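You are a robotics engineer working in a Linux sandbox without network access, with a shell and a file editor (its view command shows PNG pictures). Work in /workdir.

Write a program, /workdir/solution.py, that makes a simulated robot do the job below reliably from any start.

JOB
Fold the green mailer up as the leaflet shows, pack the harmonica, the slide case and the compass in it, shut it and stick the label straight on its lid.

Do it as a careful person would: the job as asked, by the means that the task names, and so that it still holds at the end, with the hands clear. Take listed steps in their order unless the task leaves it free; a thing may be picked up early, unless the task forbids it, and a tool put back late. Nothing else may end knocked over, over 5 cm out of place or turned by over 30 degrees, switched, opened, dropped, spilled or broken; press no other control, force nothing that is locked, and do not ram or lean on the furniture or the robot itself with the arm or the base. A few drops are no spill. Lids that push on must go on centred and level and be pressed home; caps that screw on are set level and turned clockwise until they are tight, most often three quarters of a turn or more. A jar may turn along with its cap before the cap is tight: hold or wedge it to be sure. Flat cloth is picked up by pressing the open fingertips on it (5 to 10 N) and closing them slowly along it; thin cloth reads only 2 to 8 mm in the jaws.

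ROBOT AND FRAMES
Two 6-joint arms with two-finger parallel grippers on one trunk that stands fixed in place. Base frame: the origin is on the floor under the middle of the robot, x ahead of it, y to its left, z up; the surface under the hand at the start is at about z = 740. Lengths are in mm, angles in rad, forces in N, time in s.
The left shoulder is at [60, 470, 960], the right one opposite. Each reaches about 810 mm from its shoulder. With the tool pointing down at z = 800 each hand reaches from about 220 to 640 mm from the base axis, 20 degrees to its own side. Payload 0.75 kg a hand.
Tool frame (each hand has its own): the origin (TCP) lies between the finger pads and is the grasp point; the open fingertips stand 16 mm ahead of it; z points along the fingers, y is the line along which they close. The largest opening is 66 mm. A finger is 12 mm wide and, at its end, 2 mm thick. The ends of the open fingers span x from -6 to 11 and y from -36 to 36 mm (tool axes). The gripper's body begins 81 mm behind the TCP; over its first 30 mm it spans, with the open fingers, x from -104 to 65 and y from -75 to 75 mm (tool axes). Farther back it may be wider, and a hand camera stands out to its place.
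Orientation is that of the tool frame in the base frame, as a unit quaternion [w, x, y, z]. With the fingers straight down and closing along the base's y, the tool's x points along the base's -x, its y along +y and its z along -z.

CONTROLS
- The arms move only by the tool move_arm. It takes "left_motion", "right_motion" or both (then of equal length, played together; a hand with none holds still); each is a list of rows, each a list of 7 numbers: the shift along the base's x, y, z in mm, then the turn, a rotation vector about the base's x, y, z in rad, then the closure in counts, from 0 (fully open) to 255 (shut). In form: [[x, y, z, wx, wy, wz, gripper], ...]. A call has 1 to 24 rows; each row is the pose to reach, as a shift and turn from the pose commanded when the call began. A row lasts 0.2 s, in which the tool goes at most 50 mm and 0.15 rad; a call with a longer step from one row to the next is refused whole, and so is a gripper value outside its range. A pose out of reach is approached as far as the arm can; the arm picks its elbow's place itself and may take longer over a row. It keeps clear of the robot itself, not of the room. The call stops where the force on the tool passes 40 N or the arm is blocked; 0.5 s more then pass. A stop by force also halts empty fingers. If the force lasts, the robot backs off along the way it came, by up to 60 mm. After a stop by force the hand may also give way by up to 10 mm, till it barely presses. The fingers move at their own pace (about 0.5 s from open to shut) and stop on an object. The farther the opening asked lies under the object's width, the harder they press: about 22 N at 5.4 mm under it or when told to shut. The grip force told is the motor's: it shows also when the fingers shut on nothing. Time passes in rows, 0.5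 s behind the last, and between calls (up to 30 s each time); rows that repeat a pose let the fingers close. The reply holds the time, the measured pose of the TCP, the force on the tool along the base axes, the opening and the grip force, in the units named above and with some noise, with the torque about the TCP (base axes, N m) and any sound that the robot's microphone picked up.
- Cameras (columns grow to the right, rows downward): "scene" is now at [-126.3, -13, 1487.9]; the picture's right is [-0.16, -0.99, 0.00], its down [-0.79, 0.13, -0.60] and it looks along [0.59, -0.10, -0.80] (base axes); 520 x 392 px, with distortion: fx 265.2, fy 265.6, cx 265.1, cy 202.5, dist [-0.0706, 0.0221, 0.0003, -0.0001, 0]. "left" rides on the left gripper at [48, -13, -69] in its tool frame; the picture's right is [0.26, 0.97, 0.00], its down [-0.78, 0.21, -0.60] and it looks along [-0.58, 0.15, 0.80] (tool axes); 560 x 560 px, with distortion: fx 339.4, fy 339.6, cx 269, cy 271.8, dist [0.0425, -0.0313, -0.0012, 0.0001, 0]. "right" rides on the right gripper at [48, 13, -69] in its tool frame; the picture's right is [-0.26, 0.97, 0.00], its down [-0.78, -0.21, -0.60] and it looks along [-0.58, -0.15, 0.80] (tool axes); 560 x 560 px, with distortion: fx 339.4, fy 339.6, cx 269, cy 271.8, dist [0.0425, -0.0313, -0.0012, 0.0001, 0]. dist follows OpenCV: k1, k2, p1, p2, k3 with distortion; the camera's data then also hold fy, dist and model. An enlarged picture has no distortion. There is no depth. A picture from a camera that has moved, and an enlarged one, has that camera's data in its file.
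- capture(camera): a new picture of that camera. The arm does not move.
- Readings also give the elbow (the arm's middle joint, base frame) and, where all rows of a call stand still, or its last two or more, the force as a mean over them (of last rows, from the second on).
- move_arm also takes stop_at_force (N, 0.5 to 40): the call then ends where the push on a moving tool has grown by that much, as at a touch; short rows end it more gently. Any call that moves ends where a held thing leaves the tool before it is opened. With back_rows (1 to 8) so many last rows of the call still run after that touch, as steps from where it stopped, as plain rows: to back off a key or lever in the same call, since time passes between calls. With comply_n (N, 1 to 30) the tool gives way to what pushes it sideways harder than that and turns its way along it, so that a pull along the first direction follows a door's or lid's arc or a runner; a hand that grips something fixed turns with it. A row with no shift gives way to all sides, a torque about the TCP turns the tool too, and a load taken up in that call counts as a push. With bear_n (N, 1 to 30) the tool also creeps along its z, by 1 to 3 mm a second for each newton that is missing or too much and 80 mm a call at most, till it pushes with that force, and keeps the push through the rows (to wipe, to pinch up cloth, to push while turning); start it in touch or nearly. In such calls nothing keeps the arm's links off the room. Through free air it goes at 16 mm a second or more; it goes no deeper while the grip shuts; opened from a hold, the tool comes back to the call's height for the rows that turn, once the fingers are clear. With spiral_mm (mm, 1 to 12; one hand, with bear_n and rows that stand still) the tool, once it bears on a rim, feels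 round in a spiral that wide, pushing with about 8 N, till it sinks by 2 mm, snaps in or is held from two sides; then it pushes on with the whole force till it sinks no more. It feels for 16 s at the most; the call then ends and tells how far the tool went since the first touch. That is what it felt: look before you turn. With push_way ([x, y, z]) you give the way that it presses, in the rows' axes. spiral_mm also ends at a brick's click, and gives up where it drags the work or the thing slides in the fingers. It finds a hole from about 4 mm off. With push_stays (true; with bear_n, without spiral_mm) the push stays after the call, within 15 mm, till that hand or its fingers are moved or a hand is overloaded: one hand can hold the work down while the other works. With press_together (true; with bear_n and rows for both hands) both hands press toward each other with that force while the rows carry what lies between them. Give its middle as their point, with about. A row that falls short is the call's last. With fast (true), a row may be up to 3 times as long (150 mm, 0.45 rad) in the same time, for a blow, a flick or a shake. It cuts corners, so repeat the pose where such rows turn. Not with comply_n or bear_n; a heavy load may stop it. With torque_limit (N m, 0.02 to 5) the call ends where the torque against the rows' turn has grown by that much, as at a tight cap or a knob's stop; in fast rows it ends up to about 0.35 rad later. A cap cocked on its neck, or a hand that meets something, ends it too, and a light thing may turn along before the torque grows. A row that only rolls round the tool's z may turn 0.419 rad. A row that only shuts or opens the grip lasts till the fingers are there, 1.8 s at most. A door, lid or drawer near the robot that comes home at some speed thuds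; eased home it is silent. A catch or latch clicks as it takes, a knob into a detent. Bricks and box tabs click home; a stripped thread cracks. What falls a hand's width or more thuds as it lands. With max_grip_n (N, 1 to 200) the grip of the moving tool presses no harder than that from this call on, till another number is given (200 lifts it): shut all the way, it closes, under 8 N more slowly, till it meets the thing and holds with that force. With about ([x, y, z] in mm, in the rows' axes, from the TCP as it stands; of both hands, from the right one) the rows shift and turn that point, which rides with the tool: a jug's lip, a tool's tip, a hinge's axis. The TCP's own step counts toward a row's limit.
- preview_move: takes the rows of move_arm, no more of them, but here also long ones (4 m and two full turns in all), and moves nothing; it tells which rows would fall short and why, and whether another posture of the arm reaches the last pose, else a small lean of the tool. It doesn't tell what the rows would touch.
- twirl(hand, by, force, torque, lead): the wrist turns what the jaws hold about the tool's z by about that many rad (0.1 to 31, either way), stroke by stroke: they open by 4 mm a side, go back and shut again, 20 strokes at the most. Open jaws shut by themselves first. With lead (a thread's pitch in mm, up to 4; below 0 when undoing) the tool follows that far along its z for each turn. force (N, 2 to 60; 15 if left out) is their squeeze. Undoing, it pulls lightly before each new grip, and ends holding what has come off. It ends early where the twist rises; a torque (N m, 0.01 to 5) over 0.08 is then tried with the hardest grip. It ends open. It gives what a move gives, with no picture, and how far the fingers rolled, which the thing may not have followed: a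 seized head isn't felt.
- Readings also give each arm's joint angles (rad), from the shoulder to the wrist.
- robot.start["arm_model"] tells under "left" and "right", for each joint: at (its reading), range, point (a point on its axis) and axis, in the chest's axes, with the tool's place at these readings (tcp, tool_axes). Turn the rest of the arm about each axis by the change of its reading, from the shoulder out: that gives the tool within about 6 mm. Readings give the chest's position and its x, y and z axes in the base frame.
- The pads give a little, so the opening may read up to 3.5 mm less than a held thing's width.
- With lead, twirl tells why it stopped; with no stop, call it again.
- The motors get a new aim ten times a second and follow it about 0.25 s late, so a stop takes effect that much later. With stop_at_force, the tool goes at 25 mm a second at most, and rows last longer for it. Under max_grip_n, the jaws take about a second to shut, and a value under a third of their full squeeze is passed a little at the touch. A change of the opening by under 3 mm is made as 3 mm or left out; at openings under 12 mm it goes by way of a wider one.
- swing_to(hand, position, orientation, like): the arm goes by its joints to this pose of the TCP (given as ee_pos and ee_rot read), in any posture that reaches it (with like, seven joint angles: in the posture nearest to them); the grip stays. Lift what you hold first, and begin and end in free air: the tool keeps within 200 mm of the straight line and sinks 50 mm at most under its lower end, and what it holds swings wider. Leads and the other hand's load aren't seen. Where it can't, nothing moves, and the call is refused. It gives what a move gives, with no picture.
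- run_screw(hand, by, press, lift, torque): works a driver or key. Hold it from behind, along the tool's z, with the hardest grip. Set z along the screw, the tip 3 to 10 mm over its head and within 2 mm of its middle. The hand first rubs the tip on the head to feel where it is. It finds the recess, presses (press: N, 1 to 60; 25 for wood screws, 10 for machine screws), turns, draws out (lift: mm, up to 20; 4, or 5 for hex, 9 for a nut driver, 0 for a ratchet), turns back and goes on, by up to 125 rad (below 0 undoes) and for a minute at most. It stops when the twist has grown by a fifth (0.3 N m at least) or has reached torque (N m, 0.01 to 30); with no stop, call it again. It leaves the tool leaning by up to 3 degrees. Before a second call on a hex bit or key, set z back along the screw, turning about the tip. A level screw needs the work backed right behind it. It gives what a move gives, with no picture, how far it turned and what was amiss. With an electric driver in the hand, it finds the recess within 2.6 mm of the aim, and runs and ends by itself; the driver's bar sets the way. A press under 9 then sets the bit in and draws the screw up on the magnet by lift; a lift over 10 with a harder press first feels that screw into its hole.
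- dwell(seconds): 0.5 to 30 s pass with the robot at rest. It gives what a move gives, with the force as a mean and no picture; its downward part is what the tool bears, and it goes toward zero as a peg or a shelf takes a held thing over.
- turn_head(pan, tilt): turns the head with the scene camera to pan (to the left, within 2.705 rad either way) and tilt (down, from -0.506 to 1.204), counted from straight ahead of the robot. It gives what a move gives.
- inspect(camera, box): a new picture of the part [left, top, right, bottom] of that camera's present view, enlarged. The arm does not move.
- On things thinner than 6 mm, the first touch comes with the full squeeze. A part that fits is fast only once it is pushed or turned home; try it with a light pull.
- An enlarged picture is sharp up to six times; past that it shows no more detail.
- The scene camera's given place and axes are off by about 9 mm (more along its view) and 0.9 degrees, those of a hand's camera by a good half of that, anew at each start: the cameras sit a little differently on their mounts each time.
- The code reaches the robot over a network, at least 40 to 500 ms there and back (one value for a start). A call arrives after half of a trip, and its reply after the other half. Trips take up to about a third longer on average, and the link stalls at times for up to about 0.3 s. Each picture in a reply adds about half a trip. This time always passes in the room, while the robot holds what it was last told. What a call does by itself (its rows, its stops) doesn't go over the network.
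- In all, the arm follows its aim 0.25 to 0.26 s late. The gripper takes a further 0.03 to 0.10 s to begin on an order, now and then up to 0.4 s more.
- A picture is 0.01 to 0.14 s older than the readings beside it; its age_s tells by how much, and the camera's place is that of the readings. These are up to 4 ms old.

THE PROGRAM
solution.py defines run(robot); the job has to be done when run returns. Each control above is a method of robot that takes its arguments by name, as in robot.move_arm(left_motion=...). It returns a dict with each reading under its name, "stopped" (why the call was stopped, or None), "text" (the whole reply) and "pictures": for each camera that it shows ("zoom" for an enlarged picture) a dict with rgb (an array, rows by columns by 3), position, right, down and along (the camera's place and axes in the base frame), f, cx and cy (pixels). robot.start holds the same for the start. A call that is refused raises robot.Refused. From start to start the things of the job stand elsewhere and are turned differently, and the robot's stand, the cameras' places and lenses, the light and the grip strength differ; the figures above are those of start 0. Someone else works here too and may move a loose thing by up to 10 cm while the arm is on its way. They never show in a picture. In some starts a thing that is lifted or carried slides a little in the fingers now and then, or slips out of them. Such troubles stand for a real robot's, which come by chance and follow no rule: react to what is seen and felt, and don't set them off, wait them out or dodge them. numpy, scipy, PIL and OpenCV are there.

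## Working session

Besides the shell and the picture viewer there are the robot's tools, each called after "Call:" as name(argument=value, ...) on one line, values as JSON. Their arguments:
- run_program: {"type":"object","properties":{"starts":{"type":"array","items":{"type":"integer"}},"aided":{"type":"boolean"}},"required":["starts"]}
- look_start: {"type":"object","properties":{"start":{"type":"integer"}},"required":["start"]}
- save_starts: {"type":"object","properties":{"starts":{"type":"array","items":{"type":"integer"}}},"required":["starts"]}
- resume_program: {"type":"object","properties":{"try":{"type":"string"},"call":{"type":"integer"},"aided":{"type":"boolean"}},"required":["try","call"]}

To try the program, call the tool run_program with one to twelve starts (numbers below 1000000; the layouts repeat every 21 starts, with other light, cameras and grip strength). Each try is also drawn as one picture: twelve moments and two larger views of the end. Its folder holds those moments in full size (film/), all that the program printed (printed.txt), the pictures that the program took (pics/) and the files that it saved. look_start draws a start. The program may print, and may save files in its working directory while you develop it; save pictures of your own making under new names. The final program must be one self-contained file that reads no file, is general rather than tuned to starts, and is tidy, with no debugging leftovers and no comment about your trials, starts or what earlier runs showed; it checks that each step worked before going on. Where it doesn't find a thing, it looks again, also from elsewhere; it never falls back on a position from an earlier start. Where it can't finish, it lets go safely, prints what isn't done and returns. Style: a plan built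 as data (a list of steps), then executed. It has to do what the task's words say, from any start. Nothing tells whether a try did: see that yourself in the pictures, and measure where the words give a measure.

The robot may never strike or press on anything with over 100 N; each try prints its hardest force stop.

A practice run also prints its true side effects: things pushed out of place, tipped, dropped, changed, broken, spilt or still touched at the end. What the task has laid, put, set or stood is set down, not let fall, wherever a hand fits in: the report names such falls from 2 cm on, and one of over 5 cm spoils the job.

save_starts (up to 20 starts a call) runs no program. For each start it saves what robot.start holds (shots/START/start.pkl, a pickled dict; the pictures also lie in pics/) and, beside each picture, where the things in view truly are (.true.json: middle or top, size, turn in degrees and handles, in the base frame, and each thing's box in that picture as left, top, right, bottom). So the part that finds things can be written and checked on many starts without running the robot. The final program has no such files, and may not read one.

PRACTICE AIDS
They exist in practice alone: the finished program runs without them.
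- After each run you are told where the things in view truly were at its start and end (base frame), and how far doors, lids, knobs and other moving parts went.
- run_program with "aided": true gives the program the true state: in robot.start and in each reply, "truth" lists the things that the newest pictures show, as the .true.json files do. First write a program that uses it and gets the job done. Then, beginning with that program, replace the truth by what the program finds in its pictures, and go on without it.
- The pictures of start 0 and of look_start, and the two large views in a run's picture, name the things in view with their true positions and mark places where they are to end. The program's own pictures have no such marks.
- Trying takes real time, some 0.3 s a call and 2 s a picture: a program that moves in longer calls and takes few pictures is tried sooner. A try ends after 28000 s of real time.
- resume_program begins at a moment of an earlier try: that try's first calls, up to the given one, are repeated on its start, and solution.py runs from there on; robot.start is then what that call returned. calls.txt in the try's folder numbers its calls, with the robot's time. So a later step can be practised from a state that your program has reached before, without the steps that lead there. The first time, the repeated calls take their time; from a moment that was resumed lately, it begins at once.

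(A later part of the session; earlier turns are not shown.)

Call:
run_program(starts=[0,1,2,4,5,6], aided=true)

```text
start 0: the program ran to its end; ended at 1493 s after 797 calls; force stops 2, the hardest at 40 N; side effects: none; picture: runs/098_start0/film.png
truly, at the start (base frame, mm): green mailer middle [363.0, -69.0, 741.0], turned -113.0 degrees; harmonica middle [482.0, -531.0, 757.0], turned -179.0 degrees; green mailer inside top [367.0, -71.0, 743.0], turned -113.0 degrees; slide case middle [508.0, -362.0, 756.0], turned -178.0 degrees; compass middle [465.0, -445.0, 756.0], turned 158.0 degrees; label middle [400.0, 259.0, 815.0], turned -92.0 degrees; green mailer front wall middle [285.0, -36.0, 741.0], turned to 0.0 degrees (shut 90.0, open 0.0); green mailer left front ear middle [333.0, 74.0, 741.0], turned to -0.0 degrees (shut 90.0, open 0.0); green mailer left outer wall middle [413.0, 48.0, 741.0], turned to -0.0 degrees (shut 90.0, open 0.0); green mailer right front ear middle [239.0, -147.0, 741.0], turned to -0.0 degrees (shut 90.0, open 0.0); green mailer left wall top middle [426.0, 78.0, 741.0], turned to 0.0 degrees (shut 90.0, open 0.0); green mailer right outer wall middle [314.0, -187.0, 741.0], turned to -0.0 degrees (shut 90.0, open 0.0); green mailer back wall middle [442.0, -103.0, 741.0], turned to -0.0 degrees (shut 90.0, open 0.0); green mailer left inner wall middle [438.0, 107.0, 741.0], turned to 0.0 degrees (shut 90.0, open 0.0); green mailer left back ear middle [488.0, 8.0, 741.0], turned to 0.0 degrees (shut 90.0, open 0.0); green mailer right wall top middle [301.0, -216.0, 741.0], turned to 0.0 degrees (shut 90.0, open 0.0)
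truly, at the end (base frame, mm): green mailer middle [411.0, -19.0, 741.0], turned -89.0 degrees; green mailer inside top [415.0, -19.0, 743.0], turned -89.0 degrees; slide case middle [393.0, 13.0, 751.0], turned 91.0 degrees; compass middle [399.0, -57.0, 751.0], turned 69.0 degrees; label middle [420.0, -16.0, 800.0], turned -89.0 degrees; label feeder middle [445.0, 258.0, 777.0], turned -92.0 degrees; keepsake board middle [485.0, -446.0, 744.0], turned 178.0 degrees; green mailer right wall top middle [413.0, -115.0, 799.0], turned to 93.6 degrees (shut 90.0, open 0.0); green mailer right front ear middle [381.0, -115.0, 769.0], turned to 89.5 degrees (shut 90.0, open 0.0); green mailer right outer wall middle [413.0, -118.0, 771.0], turned to 89.5 degrees (shut 90.0, open 0.0); green mailer right inner wall middle [413.0, -111.0, 771.0], turned to 85.7 degrees (shut 90.0, open 0.0); green mailer right lid wing middle [413.0, -106.0, 776.0], turned to 91.5 degrees (shut 90.0, open 0.0); green mailer left wall top middle [409.0, 76.0, 800.0], turned to 80.2 degrees (shut 90.0, open 0.0); green mailer right back ear middle [444.0, -114.0, 769.0], turned to 89.5 degrees (shut 90.0, open 0.0); green mailer left front ear middle [377.0, 75.0, 769.0], turned to 89.5 degrees (shut 90.0, open 0.0); green mailer left outer wall middle [408.0, 79.0, 771.0], turned to 89.6 degrees (shut 90.0, open 0.0)
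truly, parts that move: green mailer front wall turns from 90 (shut) to 0 (open) degrees: 0 at the start, 0 to 140.8 on the way, 89.4 at the end; green mailer left front ear turns from 90 (shut) to 0 (open) degrees: -0 at the start, -12.5 to 150.9 on the way, 89.5 at the end; green mailer left outer wall turns from 90 (shut) to 0 (open) degrees: -0 at the start, -0 to 90.7 on the way, 89.6 at the end; green mailer right front ear turns from 90 (shut) to 0 (open) degrees: -0 at the start, -12.5 to 146.7 on the way, 89.5 at the end; green mailer left wall top turns from 90 (shut) to 0 (open) degrees: 0 at the start, -0.1 to 98.3 on the way, 80.2 at the end; green mailer right outer wall turns from 90 (shut) to 0 (open) degrees: -0 at the start, -0 to 92.5 on the way, 89.5 at the end; green mailer back wall turns from 90 (shut) to 0 (open) degrees: -0 at the start, -0 to 137.4 on the way, 91 at the end; green mailer left inner wall turns from 90 (shut) to 0 (open) degrees: 0 at the start, -0.1 to 109.6 on the way, 98.9 at the end
111 raise_front:1325>nip_front:1314 stopped in row 12 (right hand): the force on the tool passed its limit at 40 N (the readings are from after the stop)
Trouble while trying to raise the front wall: stopped in row 12 (right hand): the force on the tool passed its limit at 40 N (the readings are from after the stop); the commanded pose is now the measured one
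134 raise_front:1333 right hand out of reach, approached as far as the arm can: row 5 (row 5: the arm would meet the robot's body; short by 10.0 mm and 0.0 rad)
Trouble while trying to raise the front wall: a place is out of reach
574 pack:1673>make_room:1248>slide_mailer:1226 stopped in row 5 (right hand): the force on the tool passed its limit at 40 N (the readings are from after the stop)
Trouble while trying to pack the harmonica: stopped in row 5 (right hand): the force on the tool passed its limit at 40 N (the readings are from after the stop); the commanded pose is now the measured one
ok to 18 @797 418,-17,-88.6 d[ 2.5 -0.3  0.5] F=87/? B=93/? L=96/? T=90/? lfe=90/89 lbe=90/? lo=90/? lr=180/80+-1 lw=94/? rfe=95/89 rbe=89/89 ro=90/89 rr=180/93+85 rw=92/91

start 1: the program ran to its end; ended at 817 s after 431 calls; force stops 0; side effects: none; picture: runs/098_start1/film.png
truly, at the start (base frame, mm): green mailer middle [341.0, -29.0, 741.0], turned -77.0 degrees; harmonica middle [454.0, -462.0, 757.0], turned -168.0 degrees; green mailer inside top [345.0, -28.0, 743.0], turned -77.0 degrees; slide case middle [447.0, -291.0, 756.0], turned -167.0 degrees; compass middle [421.0, -381.0, 756.0], turned 169.0 degrees; label middle [363.0, 381.0, 815.0], turned -98.0 degrees; green mailer back wall middle [424.0, -9.0, 741.0], turned to -0.0 degrees (shut 90.0, open 0.0); green mailer left outer wall middle [311.0, 95.0, 741.0], turned to -0.0 degrees (shut 90.0, open 0.0); green mailer left back ear middle [395.0, 107.0, 741.0], turned to 0.0 degrees (shut 90.0, open 0.0); green mailer front wall middle [258.0, -48.0, 741.0], turned to 0.0 degrees (shut 90.0, open 0.0); green mailer left wall top middle [304.0, 127.0, 741.0], turned to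 0.0 degrees (shut 90.0, open 0.0); green mailer left front ear middle [231.0, 68.0, 741.0], turned to -0.0 degrees (shut 90.0, open 0.0); green mailer lid middle [506.0, 11.0, 741.0], turned to -0.0 degrees (shut 90.0, open 0.0); green mailer left inner wall middle [297.0, 158.0, 741.0], turned to 0.0 degrees (shut 90.0, open 0.0); green mailer right outer wall middle [371.0, -153.0, 741.0], turned to -0.0 degrees (shut 90.0, open 0.0); green mailer left lid wing middle [482.0, 116.0, 741.0], turned to 0.0 degrees (shut 90.0, open 0.0)
truly, at the end (base frame, mm): green mailer middle [367.0, 26.0, 741.0], turned -91.0 degrees; harmonica middle [454.0, -462.0, 757.0], turned -168.0 degrees; green mailer inside top [371.0, 26.0, 743.0], turned -91.0 degrees; slide case middle [447.0, -291.0, 756.0], turned -167.0 degrees; compass middle [421.0, -381.0, 756.0], turned 169.0 degrees; label middle [363.0, 381.0, 815.0], turned -98.0 degrees; label feeder middle [407.0, 375.0, 777.0], turned -98.0 degrees; keepsake board middle [441.0, -378.0, 744.0], turned -171.0 degrees; green mailer left inner wall middle [370.0, 218.0, 742.0], turned to 0.0 degrees (shut 90.0, open 0.0); green mailer left lid wing middle [445.0, 133.0, 854.0], turned to -1.4 degrees (shut 90.0, open 0.0); green mailer left wall top middle [370.0, 186.0, 742.0], turned to 0.1 degrees (shut 90.0, open 0.0); green mailer left front ear middle [334.0, 126.0, 771.0], turned to 78.6 degrees (shut 90.0, open 0.0); green mailer right wall top middle [364.0, -108.0, 791.0], turned to 34.3 degrees (shut 90.0, open 0.0); green mailer left outer wall middle [369.0, 153.0, 742.0], turned to 0.6 degrees (shut 90.0, open 0.0); green mailer right lid wing middle [441.0, -84.0, 854.0], turned to -1.4 degrees (shut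 90.0, open 0.0); green mailer left back ear middle [405.0, 122.0, 773.0], turned to 85.1 degrees (shut 90.0, open 0.0)
truly, parts that move: green mailer back wall turns from 90 (shut) to 0 (open) degrees: -0 at the start, -0 to 138.2 on the way, 80.6 at the end; green mailer left outer wall turns from 90 (shut) to 0 (open) degrees: -0 at the start, -0 to 0.9 on the way, 0.6 at the end; green mailer left back ear turns from 90 (shut) to 0 (open) degrees: 0 at the start, -1.2 to 157 on the way, 85.1 at the end; green mailer front wall turns from 90 (shut) to 0 (open) degrees: 0 at the start, 0 to 141.8 on the way, 84.8 at the end; green mailer left wall top turns from 90 (shut) to 0 (open) degrees: 0 at the start, 0 to 0.1 on the way, 0.1 at the end; green mailer left front ear turns from 90 (shut) to 0 (open) degrees: -0 at the start, -14.6 to 150.3 on the way, 78.6 at the end; green mailer lid turns from 90 (shut) to 0 (open) degrees: -0 at the start, -0.7 to 0.3 on the way, -0.6 at the end; green mailer left inner wall turns from 90 (shut) to 0 (open) degrees: 0 at the start, 0 to 0 on the way, 0 at the end
Trouble while trying to lock the right side wall: the side wall's tabs did not take
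376 lock_side:1571 right hand out of reach, approached as far as the arm can: row 6 (row 6: joint 6 at its end (1 is at the shoulder); short by 8.0 mm and 0.017 rad)
Trouble while trying to lock the right side wall: a place is out of reach
416 lock_side:1571 right hand out of reach, approached as far as the arm can: row 6 (row 6: joint 6 at its end (1 is at the shoulder); short by 8.0 mm and 0.017 rad)
Trouble while trying to lock the right side wall: a place is out of reach
FAILED 7 lock the right side wall @292 367,24,-91.2 d[ 0.4  0.4 -0.1] F=84/? B=78/? lfe=83/78 lbe=91/85 rfe=88/? rbe=91/? ro=50/? rr=112/34+-1

start 2: the program ran to its end; ended at 1390 s after 762 calls; force stops 0; side effects: none; picture: runs/098_start2/film.png
truly, at the start (base frame, mm): green mailer middle [337.0, -54.0, 741.0], turned -115.0 degrees; harmonica middle [458.0, -453.0, 757.0], turned -136.0 degrees; green mailer inside top [340.0, -55.0, 743.0], turned -115.0 degrees; slide case middle [362.0, -311.0, 756.0], turned -135.0 degrees; compass middle [387.0, -401.0, 756.0], turned -159.0 degrees; green mailer left outer wall middle [391.0, 62.0, 741.0], turned to -0.0 degrees (shut 90.0, open 0.0); green mailer left front ear middle [311.0, 90.0, 741.0], turned to -0.0 degrees (shut 90.0, open 0.0); green mailer left wall top middle [405.0, 91.0, 741.0], turned to 0.0 degrees (shut 90.0, open 0.0); green mailer front wall middle [260.0, -18.0, 741.0], turned to 0.0 degrees (shut 90.0, open 0.0); green mailer left back ear middle [464.0, 19.0, 741.0], turned to 0.0 degrees (shut 90.0, open 0.0); green mailer back wall middle [414.0, -90.0, 741.0], turned to -0.0 degrees (shut 90.0, open 0.0); green mailer left inner wall middle [418.0, 120.0, 741.0], turned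 to 0.0 degrees (shut 90.0, open 0.0); keepsake board middle [402.0, -388.0, 744.0], turned -139.0 degrees; green mailer left lid wing middle [537.0, -28.0, 741.0], turned to 0.0 degrees (shut 90.0, open 0.0); green mailer lid middle [490.0, -126.0, 741.0], turned to -0.0 degrees (shut 90.0, open 0.0); green mailer right outer wall middle [283.0, -169.0, 741.0], turned to -0.0 degrees (shut 90.0, open 0.0)
truly, at the end (base frame, mm): green mailer middle [391.0, -38.0, 741.0], turned -92.0 degrees; green mailer inside top [395.0, -38.0, 743.0], turned -92.0 degrees; slide case middle [375.0, -6.0, 751.0], turned 88.0 degrees; label middle [392.0, -37.0, 799.0], turned -91.0 degrees; label feeder middle [444.0, 370.0, 777.0], turned -112.0 degrees; keepsake board middle [402.0, -388.0, 744.0], turned -139.0 degrees; green mailer right wall top middle [388.0, -133.0, 799.0], turned to 93.4 degrees (shut 90.0, open 0.0); green mailer right front ear middle [356.0, -132.0, 769.0], turned to 89.5 degrees (shut 90.0, open 0.0); green mailer right outer wall middle [388.0, -137.0, 771.0], turned to 89.5 degrees (shut 90.0, open 0.0); green mailer right inner wall middle [388.0, -130.0, 771.0], turned to 85.8 degrees (shut 90.0, open 0.0); green mailer right lid wing middle [389.0, -125.0, 776.0], turned to 91.5 degrees (shut 90.0, open 0.0); green mailer left wall top middle [393.0, 57.0, 800.0], turned to 80.0 degrees (shut 90.0, open 0.0)
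truly, parts that move: green mailer left outer wall turns from 90 (shut) to 0 (open) degrees: -0 at the start, -0 to 90.4 on the way, 89.6 at the end; green mailer left front ear turns from 90 (shut) to 0 (open) degrees: -0 at the start, -14.8 to 153.9 on the way, 89.5 at the end; green mailer left wall top turns from 90 (shut) to 0 (open) degrees: 0 at the start, -0.1 to 98.6 on the way, 80 at the end; green mailer front wall turns from 90 (shut) to 0 (open) degrees: 0 at the start, 0 to 141.9 on the way, 89.4 at the end; green mailer left back ear turns from 90 (shut) to 0 (open) degrees: 0 at the start, -1.3 to 150.2 on the way, 89.5 at the end; green mailer back wall turns from 90 (shut) to 0 (open) degrees: -0 at the start, -0 to 138.1 on the way, 91 at the end; green mailer left inner wall turns from 90 (shut) to 0 (open) degrees: 0 at the start, 0 to 108.5 on the way, 99.1 at the end; green mailer left lid wing turns from 90 (shut) to 0 (open) degrees: 0 at the start, 0 to 154.8 on the way, 92.1 at the end
ok to 18 @762 395,-39,-91.2 d[ 0.8 -0.   0.4] F=89/? B=91/? L=99/? T=90/? lfe=90/? lbe=90/? lo=90/? lr=180/80+-1 lw=93/? rfe=93/89 rbe=91/89 ro=90/89 rr=180/93+85 rw=93/91

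start 4: the program ran to its end; ended at 1120 s after 681 calls; force stops 0; side effects: none; picture: runs/098_start4/film.png
truly, at the start (base frame, mm): green mailer middle [333.0, 53.0, 741.0], turned -67.0 degrees; harmonica middle [443.0, -455.0, 757.0], turned 157.0 degrees; green mailer inside top [337.0, 54.0, 743.0], turned -67.0 degrees; slide case middle [535.0, -311.0, 756.0], turned 158.0 degrees; compass middle [462.0, -370.0, 756.0], turned 134.0 degrees; label middle [338.0, 381.0, 815.0], turned -100.0 degrees; green mailer back wall middle [412.0, 86.0, 741.0], turned to -0.0 degrees (shut 90.0, open 0.0); green mailer front wall middle [255.0, 20.0, 741.0], turned to 0.0 degrees (shut 90.0, open 0.0); green mailer left outer wall middle [284.0, 171.0, 741.0], turned to -0.0 degrees (shut 90.0, open 0.0); green mailer left back ear middle [365.0, 196.0, 741.0], turned to 0.0 degrees (shut 90.0, open 0.0); green mailer right outer wall middle [382.0, -65.0, 741.0], turned to -0.0 degrees (shut 90.0, open 0.0); green mailer lid middle [490.0, 118.0, 741.0], turned to -0.0 degrees (shut 90.0, open 0.0); green mailer right back ear middle [457.0, -25.0, 741.0], turned to 0.0 degrees (shut 90.0, open 0.0); green mailer left wall top middle [272.0, 200.0, 741.0], turned to 0.0 degrees (shut 90.0, open 0.0); green mailer left front ear middle [210.0, 131.0, 741.0], turned to -0.0 degrees (shut 90.0, open 0.0); green mailer right inner wall middle [407.0, -124.0, 741.0], turned to 0.0 degrees (shut 90.0, open 0.0)
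truly, at the end (base frame, mm): green mailer middle [411.0, -120.0, 741.0], turned -88.0 degrees; harmonica middle [446.0, -122.0, 752.0], turned -88.0 degrees; green mailer inside top [415.0, -120.0, 743.0], turned -88.0 degrees; slide case middle [393.0, -86.0, 751.0], turned -178.0 degrees; compass middle [462.0, -370.0, 756.0], turned 134.0 degrees; label middle [338.0, 381.0, 815.0], turned -100.0 degrees; label feeder middle [383.0, 373.0, 777.0], turned -100.0 degrees; green mailer right lid wing middle [449.0, -206.0, 855.0], turned to 90.7 degrees (shut 90.0, open 0.0); green mailer right wall top middle [414.0, -215.0, 799.0], turned to 93.6 degrees (shut 90.0, open 0.0); keepsake board middle [480.0, -379.0, 744.0], turned 154.0 degrees; green mailer right outer wall middle [414.0, -219.0, 771.0], turned to 89.5 degrees (shut 90.0, open 0.0); green mailer right inner wall middle [414.0, -211.0, 771.0], turned to 85.6 degrees (shut 90.0, open 0.0); green mailer right back ear middle [445.0, -214.0, 769.0], turned to 89.5 degrees (shut 90.0, open 0.0); green mailer tuck flap middle [467.0, -118.0, 935.0], turned to -0.0 degrees (shut 90.0, open 0.0); green mailer lid middle [467.0, -118.0, 854.0], turned to 0.0 degrees (shut 90.0, open 0.0); green mailer front wall middle [354.0, -122.0, 770.0], turned to 89.6 degrees (shut 90.0, open 0.0)
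truly, parts that move: green mailer back wall turns from 90 (shut) to 0 (open) degrees: -0 at the start, -0 to 138.2 on the way, 90 at the end; green mailer front wall turns from 90 (shut) to 0 (open) degrees: 0 at the start, 0 to 140.5 on the way, 89.6 at the end; green mailer left outer wall turns from 90 (shut) to 0 (open) degrees: -0 at the start, -0 to 90.5 on the way, 89.6 at the end; green mailer left back ear turns from 90 (shut) to 0 (open) degrees: 0 at the start, -1.2 to 152.6 on the way, 89.5 at the end; green mailer right outer wall turns from 90 (shut) to 0 (open) degrees: -0 at the start, -0 to 92.4 on the way, 89.5 at the end; green mailer lid turns from 90 (shut) to 0 (open) degrees: -0 at the start, -3.3 to 0.2 on the way, 0 at the end; green mailer right back ear turns from 90 (shut) to 0 (open) degrees: 0 at the start, -5.7 to 150.8 on the way, 89.5 at the end; green mailer left wall top turns from 90 (shut) to 0 (open) degrees: 0 at the start, 0 to 98.1 on the way, 80.4 at the end
Trouble while trying to pack the harmonica: the mailer is not to be made out
Trouble while trying to pack the harmonica: the mailer is not to be made out
Trouble while trying to pack the slide case: the slide case is not in the mailer
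Trouble while trying to pack the slide case: the slide case is not in the mailer
Trouble while trying to pack the slide case: the slide case is not in the mailer
FAILED 13 pack the slide case @575 411,-117,-87.8 d[ 1.6 -0.5 -0.3] F=89/? B=88/? lfe=90/? lbe=90/? lo=90/? lr=180/-1+-1 lw=95/? rfe=93/89 rbe=91/89 ro=90/89 rr=180/93+85 rw=92/90

start 5: the program ran to its end; ended at 1331 s after 658 calls; force stops 0; side effects: none; picture: runs/098_start5/film.png
truly, at the start (base frame, mm): green mailer middle [340.0, -68.0, 741.0], turned -117.0 degrees; harmonica middle [285.0, -373.0, 757.0], turned 53.0 degrees; green mailer inside top [344.0, -70.0, 743.0], turned -117.0 degrees; slide case middle [402.0, -498.0, 756.0], turned 54.0 degrees; compass middle [363.0, -412.0, 756.0], turned 30.0 degrees; label middle [343.0, 278.0, 815.0], turned -92.0 degrees; green mailer front wall middle [265.0, -29.0, 741.0], turned to 0.0 degrees (shut 90.0, open 0.0); keepsake board middle [350.0, -428.0, 744.0], turned 50.0 degrees; green mailer left front ear middle [321.0, 77.0, 741.0], turned to -0.0 degrees (shut 90.0, open 0.0); green mailer left outer wall middle [399.0, 45.0, 741.0], turned to -0.0 degrees (shut 90.0, open 0.0); green mailer right front ear middle [210.0, -135.0, 741.0], turned to -0.0 degrees (shut 90.0, open 0.0); green mailer left wall top middle [414.0, 74.0, 741.0], turned to 0.0 degrees (shut 90.0, open 0.0); green mailer back wall middle [416.0, -108.0, 741.0], turned to -0.0 degrees (shut 90.0, open 0.0); green mailer right outer wall middle [281.0, -181.0, 741.0], turned to -0.0 degrees (shut 90.0, open 0.0); green mailer right inner wall middle [252.0, -238.0, 741.0], turned to 0.0 degrees (shut 90.0, open 0.0); green mailer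 right back ear middle [360.0, -213.0, 741.0], turned to 0.0 degrees (shut 90.0, open 0.0)
truly, at the end (base frame, mm): green mailer middle [418.0, -121.0, 741.0], turned -86.0 degrees; harmonica middle [283.0, -370.0, 757.0], turned 51.0 degrees; green mailer inside top [422.0, -121.0, 743.0], turned -86.0 degrees; slide case middle [402.0, -498.0, 756.0], turned 54.0 degrees; compass middle [329.0, -429.0, 756.0], turned 29.0 degrees; label middle [343.0, 278.0, 815.0], turned -92.0 degrees; keepsake board middle [350.0, -428.0, 744.0], turned 50.0 degrees; label feeder middle [388.0, 277.0, 777.0], turned -92.0 degrees; green mailer right lid wing middle [459.0, -205.0, 855.0], turned to 92.4 degrees (shut 90.0, open 0.0); green mailer right wall top middle [424.0, -216.0, 799.0], turned to 92.9 degrees (shut 90.0, open 0.0); green mailer right front ear middle [392.0, -218.0, 769.0], turned to 89.5 degrees (shut 90.0, open 0.0); green mailer right outer wall middle [424.0, -220.0, 771.0], turned to 89.5 degrees (shut 90.0, open 0.0); green mailer right inner wall middle [424.0, -212.0, 771.0], turned to 86.4 degrees (shut 90.0, open 0.0); green mailer tuck flap middle [474.0, -117.0, 935.0], turned to -0.0 degrees (shut 90.0, open 0.0); green mailer front wall middle [361.0, -125.0, 770.0], turned to 89.6 degrees (shut 90.0, open 0.0); green mailer lid middle [474.0, -117.0, 854.0], turned to -0.0 degrees (shut 90.0, open 0.0)
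truly, parts that move: green mailer front wall turns from 90 (shut) to 0 (open) degrees: 0 at the start, 0 to 142 on the way, 89.6 at the end; green mailer left front ear turns from 90 (shut) to 0 (open) degrees: -0 at the start, -15 to 150.5 on the way, 89.5 at the end; green mailer left outer wall turns from 90 (shut) to 0 (open) degrees: -0 at the start, -0 to 90.5 on the way, 89.6 at the end; green mailer right front ear turns from 90 (shut) to 0 (open) degrees: -0 at the start, -15 to 148.4 on the way, 89.5 at the end; green mailer left wall top turns from 90 (shut) to 0 (open) degrees: 0 at the start, -0.1 to 98.1 on the way, 82.6 at the end; green mailer back wall turns from 90 (shut) to 0 (open) degrees: -0 at the start, -0.1 to 138.3 on the way, 89.9 at the end; green mailer right outer wall turns from 90 (shut) to 0 (open) degrees: -0 at the start, -0 to 93.1 on the way, 89.5 at the end; green mailer right inner wall turns from 90 (shut) to 0 (open) degrees: 0 at the start, 0 to 110.3 on the way, 86.4 at the end
Trouble while trying to lock the left side wall: the side wall's tabs did not take
Trouble while trying to pack the harmonica: the mailer is not to be made out
Trouble while trying to pack the harmonica: the harmonica was moved
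Trouble while trying to pack the harmonica: the mailer is not to be made out
FAILED 12 pack the harmonica @580 422,-125,-86.4 d[-0.  -1.1 -0.1] F=89/89 B=88/? lfe=90/? lbe=90/? lo=90/? lr=180/-1+-1 lw=93/? rfe=90/89 rbe=94/? ro=90/89 rr=180/92+86 rw=93/92

start 6: the program ran to its end; ended at 1322 s after 768 calls; force stops 0; side effects: none; picture: runs/098_start6/film.png
truly, at the start (base frame, mm): green mailer middle [281.0, 69.0, 741.0], turned -80.0 degrees; harmonica middle [502.0, -326.0, 757.0], turned -57.0 degrees; green mailer inside top [285.0, 70.0, 743.0], turned -80.0 degrees; slide case middle [346.0, -395.0, 756.0], turned -56.0 degrees; compass middle [439.0, -386.0, 756.0], turned -80.0 degrees; label middle [358.0, 344.0, 815.0], turned -56.0 degrees; green mailer back wall middle [365.0, 85.0, 741.0], turned to -0.0 degrees (shut 90.0, open 0.0); keepsake board middle [429.0, -369.0, 744.0], turned -60.0 degrees; green mailer right back ear middle [385.0, -34.0, 741.0], turned to 0.0 degrees (shut 90.0, open 0.0); green mailer lid middle [448.0, 100.0, 741.0], turned to -0.0 degrees (shut 90.0, open 0.0); green mailer right outer wall middle [304.0, -56.0, 741.0], turned to -0.0 degrees (shut 90.0, open 0.0); green mailer left back ear middle [342.0, 202.0, 741.0], turned to 0.0 degrees (shut 90.0, open 0.0); green mailer front wall middle [197.0, 54.0, 741.0], turned to 0.0 degrees (shut 90.0, open 0.0); green mailer right lid wing middle [468.0, -7.0, 741.0], turned to 0.0 degrees (shut 90.0, open 0.0); green mailer right wall top middle [310.0, -88.0, 741.0], turned to 0.0 degrees (shut 90.0, open 0.0); green mailer left outer wall middle [258.0, 195.0, 741.0], turned to -0.0 degrees (shut 90.0, open 0.0)
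truly, at the end (base frame, mm): green mailer middle [409.0, -29.0, 741.0], turned -92.0 degrees; green mailer inside top [413.0, -30.0, 743.0], turned -92.0 degrees; label middle [411.0, -27.0, 799.0], turned -92.0 degrees; label feeder middle [395.0, 369.0, 777.0], turned -56.0 degrees; keepsake board middle [429.0, -369.0, 744.0], turned -60.0 degrees; green mailer right wall top middle [406.0, -125.0, 799.0], turned to 93.6 degrees (shut 90.0, open 0.0); green mailer right front ear middle [374.0, -124.0, 769.0], turned to 89.5 degrees (shut 90.0, open 0.0); green mailer right outer wall middle [406.0, -128.0, 771.0], turned to 89.5 degrees (shut 90.0, open 0.0); green mailer right inner wall middle [406.0, -121.0, 771.0], turned to 85.7 degrees (shut 90.0, open 0.0); green mailer right lid wing middle [407.0, -116.0, 776.0], turned to 90.2 degrees (shut 90.0, open 0.0); green mailer right back ear middle [437.0, -126.0, 769.0], turned to 89.5 degrees (shut 90.0, open 0.0)
truly, parts that move: green mailer back wall turns from 90 (shut) to 0 (open) degrees: -0 at the start, -0 to 137.6 on the way, 91 at the end; green mailer right back ear turns from 90 (shut) to 0 (open) degrees: 0 at the start, -4.9 to 148.1 on the way, 89.5 at the end; green mailer lid turns from 90 (shut) to 0 (open) degrees: -0 at the start, -3.7 to 91.5 on the way, 91.4 at the end; green mailer right outer wall turns from 90 (shut) to 0 (open) degrees: -0 at the start, -0 to 90.5 on the way, 89.5 at the end; green mailer left back ear turns from 90 (shut) to 0 (open) degrees: 0 at the start, -1.2 to 151.1 on the way, 89.5 at the end; green mailer front wall turns from 90 (shut) to 0 (open) degrees: 0 at the start, 0 to 141.2 on the way, 89.4 at the end; green mailer right lid wing turns from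 90 (shut) to 0 (open) degrees: 0 at the start, 0 to 151.6 on the way, 90.2 at the end; green mailer right wall top turns from 90 (shut) to 0 (open) degrees: 0 at the start, 0 to 99.2 on the way, 93.6 at the end
Trouble while trying to raise the front wall: the front wall did not come up
Trouble while trying to lock the right side wall: the side wall's tabs did not take
349 lock_side:1571 right hand out of reach, approached as far as the arm can: row 3 (row 3: joint 6 at its end (1 is at the shoulder); short by 8.0 mm and 0.017 rad)
Trouble while trying to lock the right side wall: a place is out of reach
ok to 18 @768 415,-36,-92.5 d[ 1.5 -2.5  0.1] F=88/? B=92/? L=102/? T=90/? lfe=90/? lbe=90/? lo=90/? lr=180/-1+-1 lw=93/? rfe=87/89 rbe=92/89 ro=90/89 rr=180/93+85 rw=91/90
```

```bash
cd /workdir; for s in 0 1 2 4 5 6; do echo "== $s"; sed -n '/END 6 /,/END 7 /p' runs/098_start$s/trace.txt | grep -E "PEEK|click|stopped|END 7" | sed -e 's/x=.*//' -e 's/; the comm.*//' -e 's/lock_side:[0-9]*//' | cut -c1-110 | head -24; done
```

```text
== 0
356 PEEK stroke F=85 lfe=86 B=81 lbe=92 
359 PEEK stroke F=90 lfe=83 B=92 lbe=92 
364 PEEK back F=84 lfe=83 B=92 lbe=90 
367 PEEK on ears F=87 lfe=83 B=92 lbe=92 
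373 PEEK up lfe=82 rfe=90 ro=90 lbe=93 rt=10 ri=27 rbe=90 
375 PEEK 50 lfe=82 rfe=90 ro=90 lbe=93 rt=37 ri=40 rbe=90 
377 PEEK level lfe=83 rfe=89 ro=90 lbe=93 rt=79 ri=40 rbe=89 
378 733   |r [84 -1 17] e[-0.7  2.3  2.2] f[0 0 2] w31/2 stopped in row 9 (right hand): the held thing left th
382 PEEK 32 F=89 lfe=84 rfe=89 ro=90 lbe=92 rt=98 ri=54 rbe=89 
385 PEEK shut lfe=85 rfe=89 ro=90 lbe=93 rt=70 ri=109 rbe=89 
387 PEEK 5 lfe=85 rfe=89 ro=89 lbe=92 rt=71 ri=109 rbe=89 
388 745   |r [95 -3 17] e[-0.3  0.3  1.4] f[ 5 -5 12] w9/16 heard: click, click
389 PEEK -2 lfe=85 rfe=89 ro=90 lbe=92 rt=79 ri=100 rbe=89 
401 END 7 lock the right side wall True 400,-52,-90.3 d[ 0.2 -0.  -0.2] F=89/? B=90/? lfe=86/? lbe=93/? lr=0/-
== 1
301 PEEK stroke B=79 lbe=93 F=82 lfe=87 
304 PEEK stroke B=88 lbe=92 F=86 lfe=86 
309 PEEK back B=92 lbe=93 F=84 lfe=85 
312 PEEK on ears B=91 lbe=93 F=85 lfe=86 
317 PEEK up lbe=96 lfe=86 ro=90 ri=24 rt=11 rfe=90 rbe=90 rw=-2 
319 PEEK 50 lbe=96 lfe=86 ro=90 ri=59 rt=22 rfe=90 rbe=90 rw=-2 
321 PEEK level lbe=96 lfe=86 ro=90 ri=102 rt=21 rfe=90 rbe=90 rw=-2 
323 PEEK 32 lbe=97 F=86 lfe=86 ro=89 ri=134 rt=17 rfe=89 rbe=89 
324 656   |r [86 -2 15] e[-2.1  1.  -0.2] f[1 1 0] w24/4 stopped in row 2 (right hand): the held thing left th
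329 PEEK shut lbe=94 lfe=86 ro=90 ri=122 rt=57 rfe=89 rbe=89 
331 PEEK 5 lbe=92 lfe=84 ro=90 ri=120 rt=59 rfe=89 rbe=89 
333 PEEK -2 lbe=91 lfe=84 ro=90 ri=119 rt=60 rfe=89 rbe=89 
335 PEEK -8 lbe=91 lfe=84 ro=90 ri=118 rt=61 rfe=90 rbe=90 
337 PEEK -14 lbe=91 lfe=84 ro=90 ri=118 rt=61 rfe=90 rbe=90 
360 PEEK stroke B=92 lbe=89 F=87 lfe=82 
363 PEEK stroke B=92 lbe=89 F=86 lfe=82 
368 PEEK back B=92 lbe=89 F=84 lfe=82 
371 PEEK on ears B=92 lbe=90 F=87 lfe=81 
400 PEEK stroke B=91 lbe=86 F=85 lfe=80 
403 PEEK stroke B=92 lbe=86 F=87 lfe=79 
408 PEEK back B=92 lbe=87 F=84 lfe=79 
411 PEEK on ears B=92 lbe=87 F=85 lfe=79 
431 END 7 lock the right side wall False 367,24,-91.2 d[ 0.4  0.4 -0.1] F=84/? B=78/? lfe=83/78 lbe=91/85 rfe=
== 2
331 PEEK stroke lfe=89 F=82 lbe=89 B=74 
334 PEEK stroke lfe=86 F=86 lbe=89 B=79 
339 PEEK back lfe=86 F=84 lbe=89 B=92 
342 PEEK on ears lfe=84 F=87 lbe=90 B=92 
347 PEEK up lfe=85 lbe=91 ro=90 ri=19 rt=16 rbe=90 rfe=90 
349 PEEK 50 lfe=85 lbe=91 ro=90 ri=24 rt=51 rbe=90 rfe=90 
351 PEEK level lfe=85 lbe=91 ro=89 ri=23 rt=97 rbe=89 rfe=89 
353 PEEK 32 lfe=85 lbe=92 ro=88 ri=55 rt=98 rbe=89 rfe=89 
354 689   |r [86 -3 18] e[-1.7  0.5  3.1] f[ 2 -1  0] w22/17 stopped in row 2 (right hand): the held thing lef
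359 PEEK shut lfe=85 lbe=93 ro=89 ri=107 rt=72 rbe=89 rfe=89 
361 PEEK 5 lfe=85 lbe=92 ro=89 ri=107 rt=73 rbe=89 rfe=89 
362 699   |r [93 -3 17] e[-1.7 -0.2  1.5] f[ 5 -4 12] w8/19 heard: click, click
363 PEEK -2 lfe=85 lbe=92 ro=90 ri=100 rt=80 rbe=89 rfe=89 
376 END 7 lock the right side wall True 387,34,-91.1 d[0.5 0.3 0.5] F=88/? B=90/? lfe=86/85 lbe=90/89 rfe=87/?
== 4
297 PEEK stroke B=75 F=83 lbe=90 lfe=86 
300 PEEK stroke B=82 F=88 lbe=91 lfe=84 
305 PEEK back B=92 F=84 lbe=90 lfe=84 
308 PEEK on ears B=91 F=87 lbe=92 lfe=83 
314 PEEK up lbe=93 ro=90 rbe=90 lfe=83 ri=25 rfe=90 rt=11 
316 PEEK 50 lbe=93 ro=90 rbe=90 lfe=83 ri=31 rfe=90 rt=46 
318 PEEK level lbe=93 ro=90 rbe=90 lfe=83 ri=30 rfe=89 rt=87 
320 PEEK 32 F=88 lbe=94 ro=88 rbe=89 lfe=83 ri=54 rfe=89 rt=98 
323 PEEK shut lbe=92 ro=89 rbe=89 lfe=83 ri=105 rfe=89 rt=74 
325 PEEK 5 lbe=92 ro=89 rbe=89 lfe=83 ri=105 rfe=89 rt=74 
326 598   |r [91 -2 19] e[-3.6  0.9  3.5] f[ 3 -3 10] w8/33 heard: click, click
327 PEEK -2 lbe=92 ro=90 rbe=89 lfe=83 ri=99 rfe=89 rt=80 
340 END 7 lock the right side wall True 404,24,-90.1 d[1.1 0.7 0.4] F=88/? B=89/? lfe=83/83 lbe=91/91 rfe=88/?
== 5
339 PEEK stroke F=84 lfe=86 B=78 lbe=92 
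342 PEEK stroke F=88 lfe=86 B=87 lbe=93 
347 PEEK back F=84 lfe=86 B=92 lbe=92 
350 PEEK on ears F=88 lfe=85 B=90 lbe=94 
356 PEEK up lfe=86 rfe=90 ro=90 ri=25 rbe=90 lbe=95 rt=12 
358 PEEK 50 lfe=86 rfe=90 ro=90 ri=30 rbe=90 lbe=95 rt=45 
360 PEEK level lfe=86 rfe=90 ro=90 ri=29 rbe=90 lbe=95 rt=88 
362 PEEK 32 F=89 lfe=86 rfe=89 ro=88 ri=55 rbe=89 lbe=97 rt=97 
365 PEEK shut lfe=85 rfe=89 ro=90 ri=110 rbe=89 lbe=95 rt=69 
367 PEEK 5 lfe=84 rfe=89 ro=90 ri=110 rbe=89 lbe=94 rt=69 
369 PEEK -2 lfe=84 rfe=89 ro=90 ri=103 rbe=89 lbe=94 rt=76 
370 788   |r [92 -3 17] e[-2.8 -0.2  1.6] f[ 4 -2  8] w9/33 heard: click, click
371 PEEK -8 lfe=84 rfe=90 ro=90 ri=100 rbe=89 lbe=94 rt=79 
383 END 7 lock the right side wall True 387,-52,-90.3 d[ 1.1 -0.4 -0. ] F=89/? B=90/? lfe=83/? lbe=92/? lr=0/-
== 6
276 PEEK stroke B=75 lbe=90 F=83 lfe=87 
279 PEEK stroke B=81 lbe=90 F=87 lfe=86 
284 PEEK back B=92 lbe=90 F=84 lfe=86 
287 PEEK on ears B=91 lbe=92 F=86 lfe=86 
293 PEEK up rbe=90 ro=90 lbe=94 rt=23 ri=9 lfe=88 rfe=90 
295 PEEK 50 rbe=90 ro=90 lbe=94 rt=60 ri=12 lfe=88 rfe=90 
297 PEEK level rbe=90 ro=90 lbe=94 rt=99 ri=14 lfe=88 rfe=90 
299 PEEK 32 rbe=89 ro=90 lbe=95 rt=99 ri=53 lfe=89 rfe=89 
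300 576   |r [85 -2 17] e[-2.8  0.9  2.3] f[0 0 0] w24/11 stopped in row 2 (right hand): the held thing left t
305 PEEK shut rbe=89 ro=89 lbe=89 rt=72 ri=107 lfe=88 rfe=89 
307 PEEK 5 rbe=89 ro=89 lbe=88 rt=72 ri=107 lfe=87 rfe=89 
308 584   |r [92 -3 18] e[-2.6  0.   2.6] f[ 4 -5 13] w8/27 heard: click, click
309 PEEK -2 rbe=89 ro=90 lbe=89 rt=80 ri=100 lfe=87 rfe=89 
333 PEEK stroke B=91 lbe=89 F=88 lfe=87 
336 PEEK stroke B=91 lbe=87 F=88 lfe=87 
341 PEEK back B=91 lbe=87 F=88 lfe=87 
344 PEEK on ears B=91 lbe=91 F=88 lfe=87 
374 PEEK stroke B=91 lbe=83 F=89 lfe=84 
377 PEEK stroke B=91 lbe=83 F=89 lfe=84 
382 PEEK back B=91 lbe=83 F=89 lfe=84 
385 PEEK on ears B=91 lbe=87 F=89 lfe=84 
391 PEEK up rbe=89 ro=89 lbe=88 rt=80 ri=99 lfe=85 rfe=89 
393 PEEK 50 rbe=89 ro=89 lbe=88 rt=80 ri=99 lfe=85 rfe=89 
395 PEEK level rbe=89 ro=89 lbe=88 rt=80 ri=99 lfe=85 rfe=89 
```

```bash
cd /workdir; grep -E "^32[0-9] LOOK|^36[0-9] LOOK" runs/098_start6/trace.txt | cut -c1-200; for s in 0 2 4 5 6; do echo "== $s"; sed -n '/END 8 /,/END 9 /p' runs/098_start$s/trace.txt | grep -E "PEEK|click|END 9" | python3 -c "
import sys,re
o=''
for l in sys.stdin:
    if 'PEEK' in l:
        d=dict(re.findall(r'(\w+)=(-?\d+)',l)); o+=' %s:%s/%s/%s'%(l.split()[2],d.get('lo'),d.get('lt'),d.get('li'))
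    elif 'click' in l: o+=' CLICK%d'%l.count('click')
    else: o+='\n'+l[:200]
print(o)"; done; sed -n '/END 8 /,/END 9 /p' runs/098_start5/trace.txt | grep LOOK | cut -c1-180
```

```text
322 LOOK 377,12,-84.8 d[ 0.8 -1.8 -0.2] F=88/? B=89/? lfe=87/87 lbe=91/89 rfe=90/? rbe=90/? ro=90/? rr=110/80+-1 
323 LOOK 377,12,-84.8 d[ 1.  -1.8 -0.2] F=88/? B=89/? lfe=87/87 lbe=91/89 rfe=90/? rbe=90/? ro=90/? rr=139/80+-1 
324 LOOK 377,12,-84.8 d[ 1.  -1.8 -0.2] F=88/? B=89/? lfe=87/87 lbe=91/89 rfe=90/? rbe=90/? ro=90/? rr=139/80+-1 
364 LOOK 371,14,-88.0 d[ 0.9 -1.1 -0.4] F=89/? B=90/? lfe=87/84 lbe=91/83 rfe=90/? rbe=90/? ro=89/? rr=142/80+-1 
365 LOOK 371,15,-88.0 d[ 0.9 -1.  -0.4] F=89/? B=89/? lfe=87/84 lbe=91/83 rfe=90/? rbe=90/? ro=89/? rr=142/80+-1 
== 0
 up:90/13/27 50:90/55/29 level:89/98/28 32:89/98/57 shut:90/70/109 5:89/71/109 -2:90/78/101 CLICK2 -8:90/80/100
490 END 9 lock the left side wall True 353,-100,-89.8 d[ 0.7 -0.6  0.3] F=89/? B=89/? lfe=86/? lbe=93/? lo=89/? lr=147/-1+-1 rfe=95/89 rbe=89/89 ro=90/89 rr=180/93+85

== 2
 up:90/12/23 50:90/40/33 level:90/82/32 32:89/98/52 shut:89/70/103 5:89/69/108 -2:90/76/104 CLICK2 -8:90/79/100
469 END 9 lock the left side wall True 386,3,-91.2 d[ 1.2 -0.1  0.4] F=89/? B=89/? lfe=86/89 lbe=90/? lo=89/89 lr=159/79+99 rfe=93/89 rbe=91/? ro=90/? rr=180/93+-1

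== 4
 up:90/11/25 50:90/46/30 level:89/91/27 32:88/98/55 shut:89/75/105 5:89/75/105 CLICK2 -2:90/80/99
428 END 9 lock the left side wall True 404,-12,-91.0 d[ 2.   0.1 -0.6] F=88/? B=89/? lfe=83/? lbe=91/? lo=89/? lr=180/80+-1 rfe=93/89 rbe=91/89 ro=90/89 rr=180/95+85

== 5
 up:90/11/24 50:90/48/29 level:89/93/26 32:88/98/55 shut:89/70/109 5:89/70/109 -2:90/77/103 CLICK2 -8:90/80/100 up:89/79/99 50:89/79/99 level:89/79/99 32:89/79/99 shut:89/80/99 5:89/80/99 -2:90/81/98 -8:90/82/97 -14:90/83/97
518 END 9 lock the left side wall True 349,-100,-89.9 d[ 0.3 -0.5  0.4] F=89/? B=89/? lfe=83/? lbe=92/? lo=89/? lr=153/-1+-1 rfe=90/89 rbe=94/89 ro=90/89 rr=180/92+86

== 6
 up:90/13/23 50:90/45/30 level:89/89/28 32:88/98/53 shut:89/75/105 5:89/75/105 CLICK2 -2:90/81/99
514 END 9 lock the left side wall True 404,-31,-94.0 d[ 1.9 -2.1 -0.4] F=88/? B=89/? lfe=82/? lbe=88/? lo=89/? lr=180/-1+-1 rfe=87/89 rbe=92/89 ro=90/89 rr=180/94+85

433 LOOK 356,-94,-90.6 d[ 0.2 -0.5 -0.3] F=89/? B=89/? lfe=83/? lbe=92/? lo=50/? lr=16/-1+-1 rfe=90/89 rbe=90/89 ro=90/89 rr=180/79+99 
438 LOOK 356,-94,-90.5 d[ 0.4 -0.5 -0.2] F=89/89 B=89/90 lfe=83/? lbe=92/? lo=50/? lr=16/-1+-1 rfe=90/89 rbe=90/89 ro=90/89 rr=180/79+99 
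441 LOOK 356,-94,-90.6 d[ 0.4 -0.4 -0.3] F=89/89 B=89/90 lfe=83/? lbe=92/? lo=50/? lr=16/-1+-1 rfe=90/89 rbe=90/89 ro=90/89 rr=180/79+99 
473 LOOK 351,-97,-90.4 d[-0.1 -0.4 -0.1] F=89/? B=89/? lfe=83/? lbe=92/? lo=88/? rfe=87/89 rbe=93/89 ro=90/89 rr=180/92+87 
474 LOOK 351,-98,-90.2 d[-0.3 -0.7  0.1] F=89/? B=89/? lfe=83/? lbe=92/? lo=89/? lr=160/-1+-1 rfe=87/89 rbe=93/89 ro=90/89 rr=180/92+87 
475 LOOK 351,-98,-90.2 d[-0.2 -0.8  0.1] F=89/? B=89/? lfe=83/? lbe=92/? lo=89/? lr=160/-1+-1 rfe=87/89 rbe=93/89 ro=90/89 rr=180/92+87 
480 LOOK 351,-98,-90.2 d[-0.1 -0.9  0.1] F=89/89 B=89/90 lfe=83/? lbe=92/? lo=89/? lr=160/-1+-1 rfe=87/89 rbe=93/89 ro=90/89 rr=180/92+87 
483 LOOK 351,-98,-90.2 d[-0.4 -0.8  0.1] F=89/89 B=89/90 lfe=83/? lbe=92/? lo=89/? lr=160/-1+-1 rfe=87/89 rbe=93/89 ro=90/89 rr=180/92+87 
518 LOOK 349,-100,-89.9 d[ 0.3 -0.5  0.4] F=89/? B=89/? lfe=83/? lbe=92/? lo=89/? lr=153/-1+-1 rfe=90/89 rbe=94/89 ro=90/89 rr=180/92+86 
```

```bash
cd /workdir; cat dev/logs.py
```

```text
import sys,glob,pickle,cv2,os; sys.path.insert(0,'/workdir/dev')
import numpy as np, build
P=build.module(); np.set_printoptions(precision=1,suppress=True,linewidth=200)
def pictures(run):
    """log entries that carry a picture taken on purpose, with rgb"""
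    L=pickle.load(open('/workdir/runs/%s/log.pkl'%run,'rb')); F=sorted(glob.glob('/workdir/runs/%s/pics/*.png'%run)); out=[]
    E=[(e,k) for e in L for k in e['pictures']]
    for (e,k),f in zip(E[::-1],F[::-1]):
        assert f.endswith(k+'.png'),(f,k)
        out.append({**e,'kind':k,'file':f,'view':{**e['pictures'][k],'rgb':cv2.imread(f)[...,::-1].copy()}})
    return out[::-1]
def fixed(e):
    c=e['kw']['camera']
    if c=='scene': return P.nudged(e['view'],e['scene_error'])
    s=-1 if c=='left' else 1
    return P.hand_view(s,e['joints'][s],e['view'],e['errors'][s])
```

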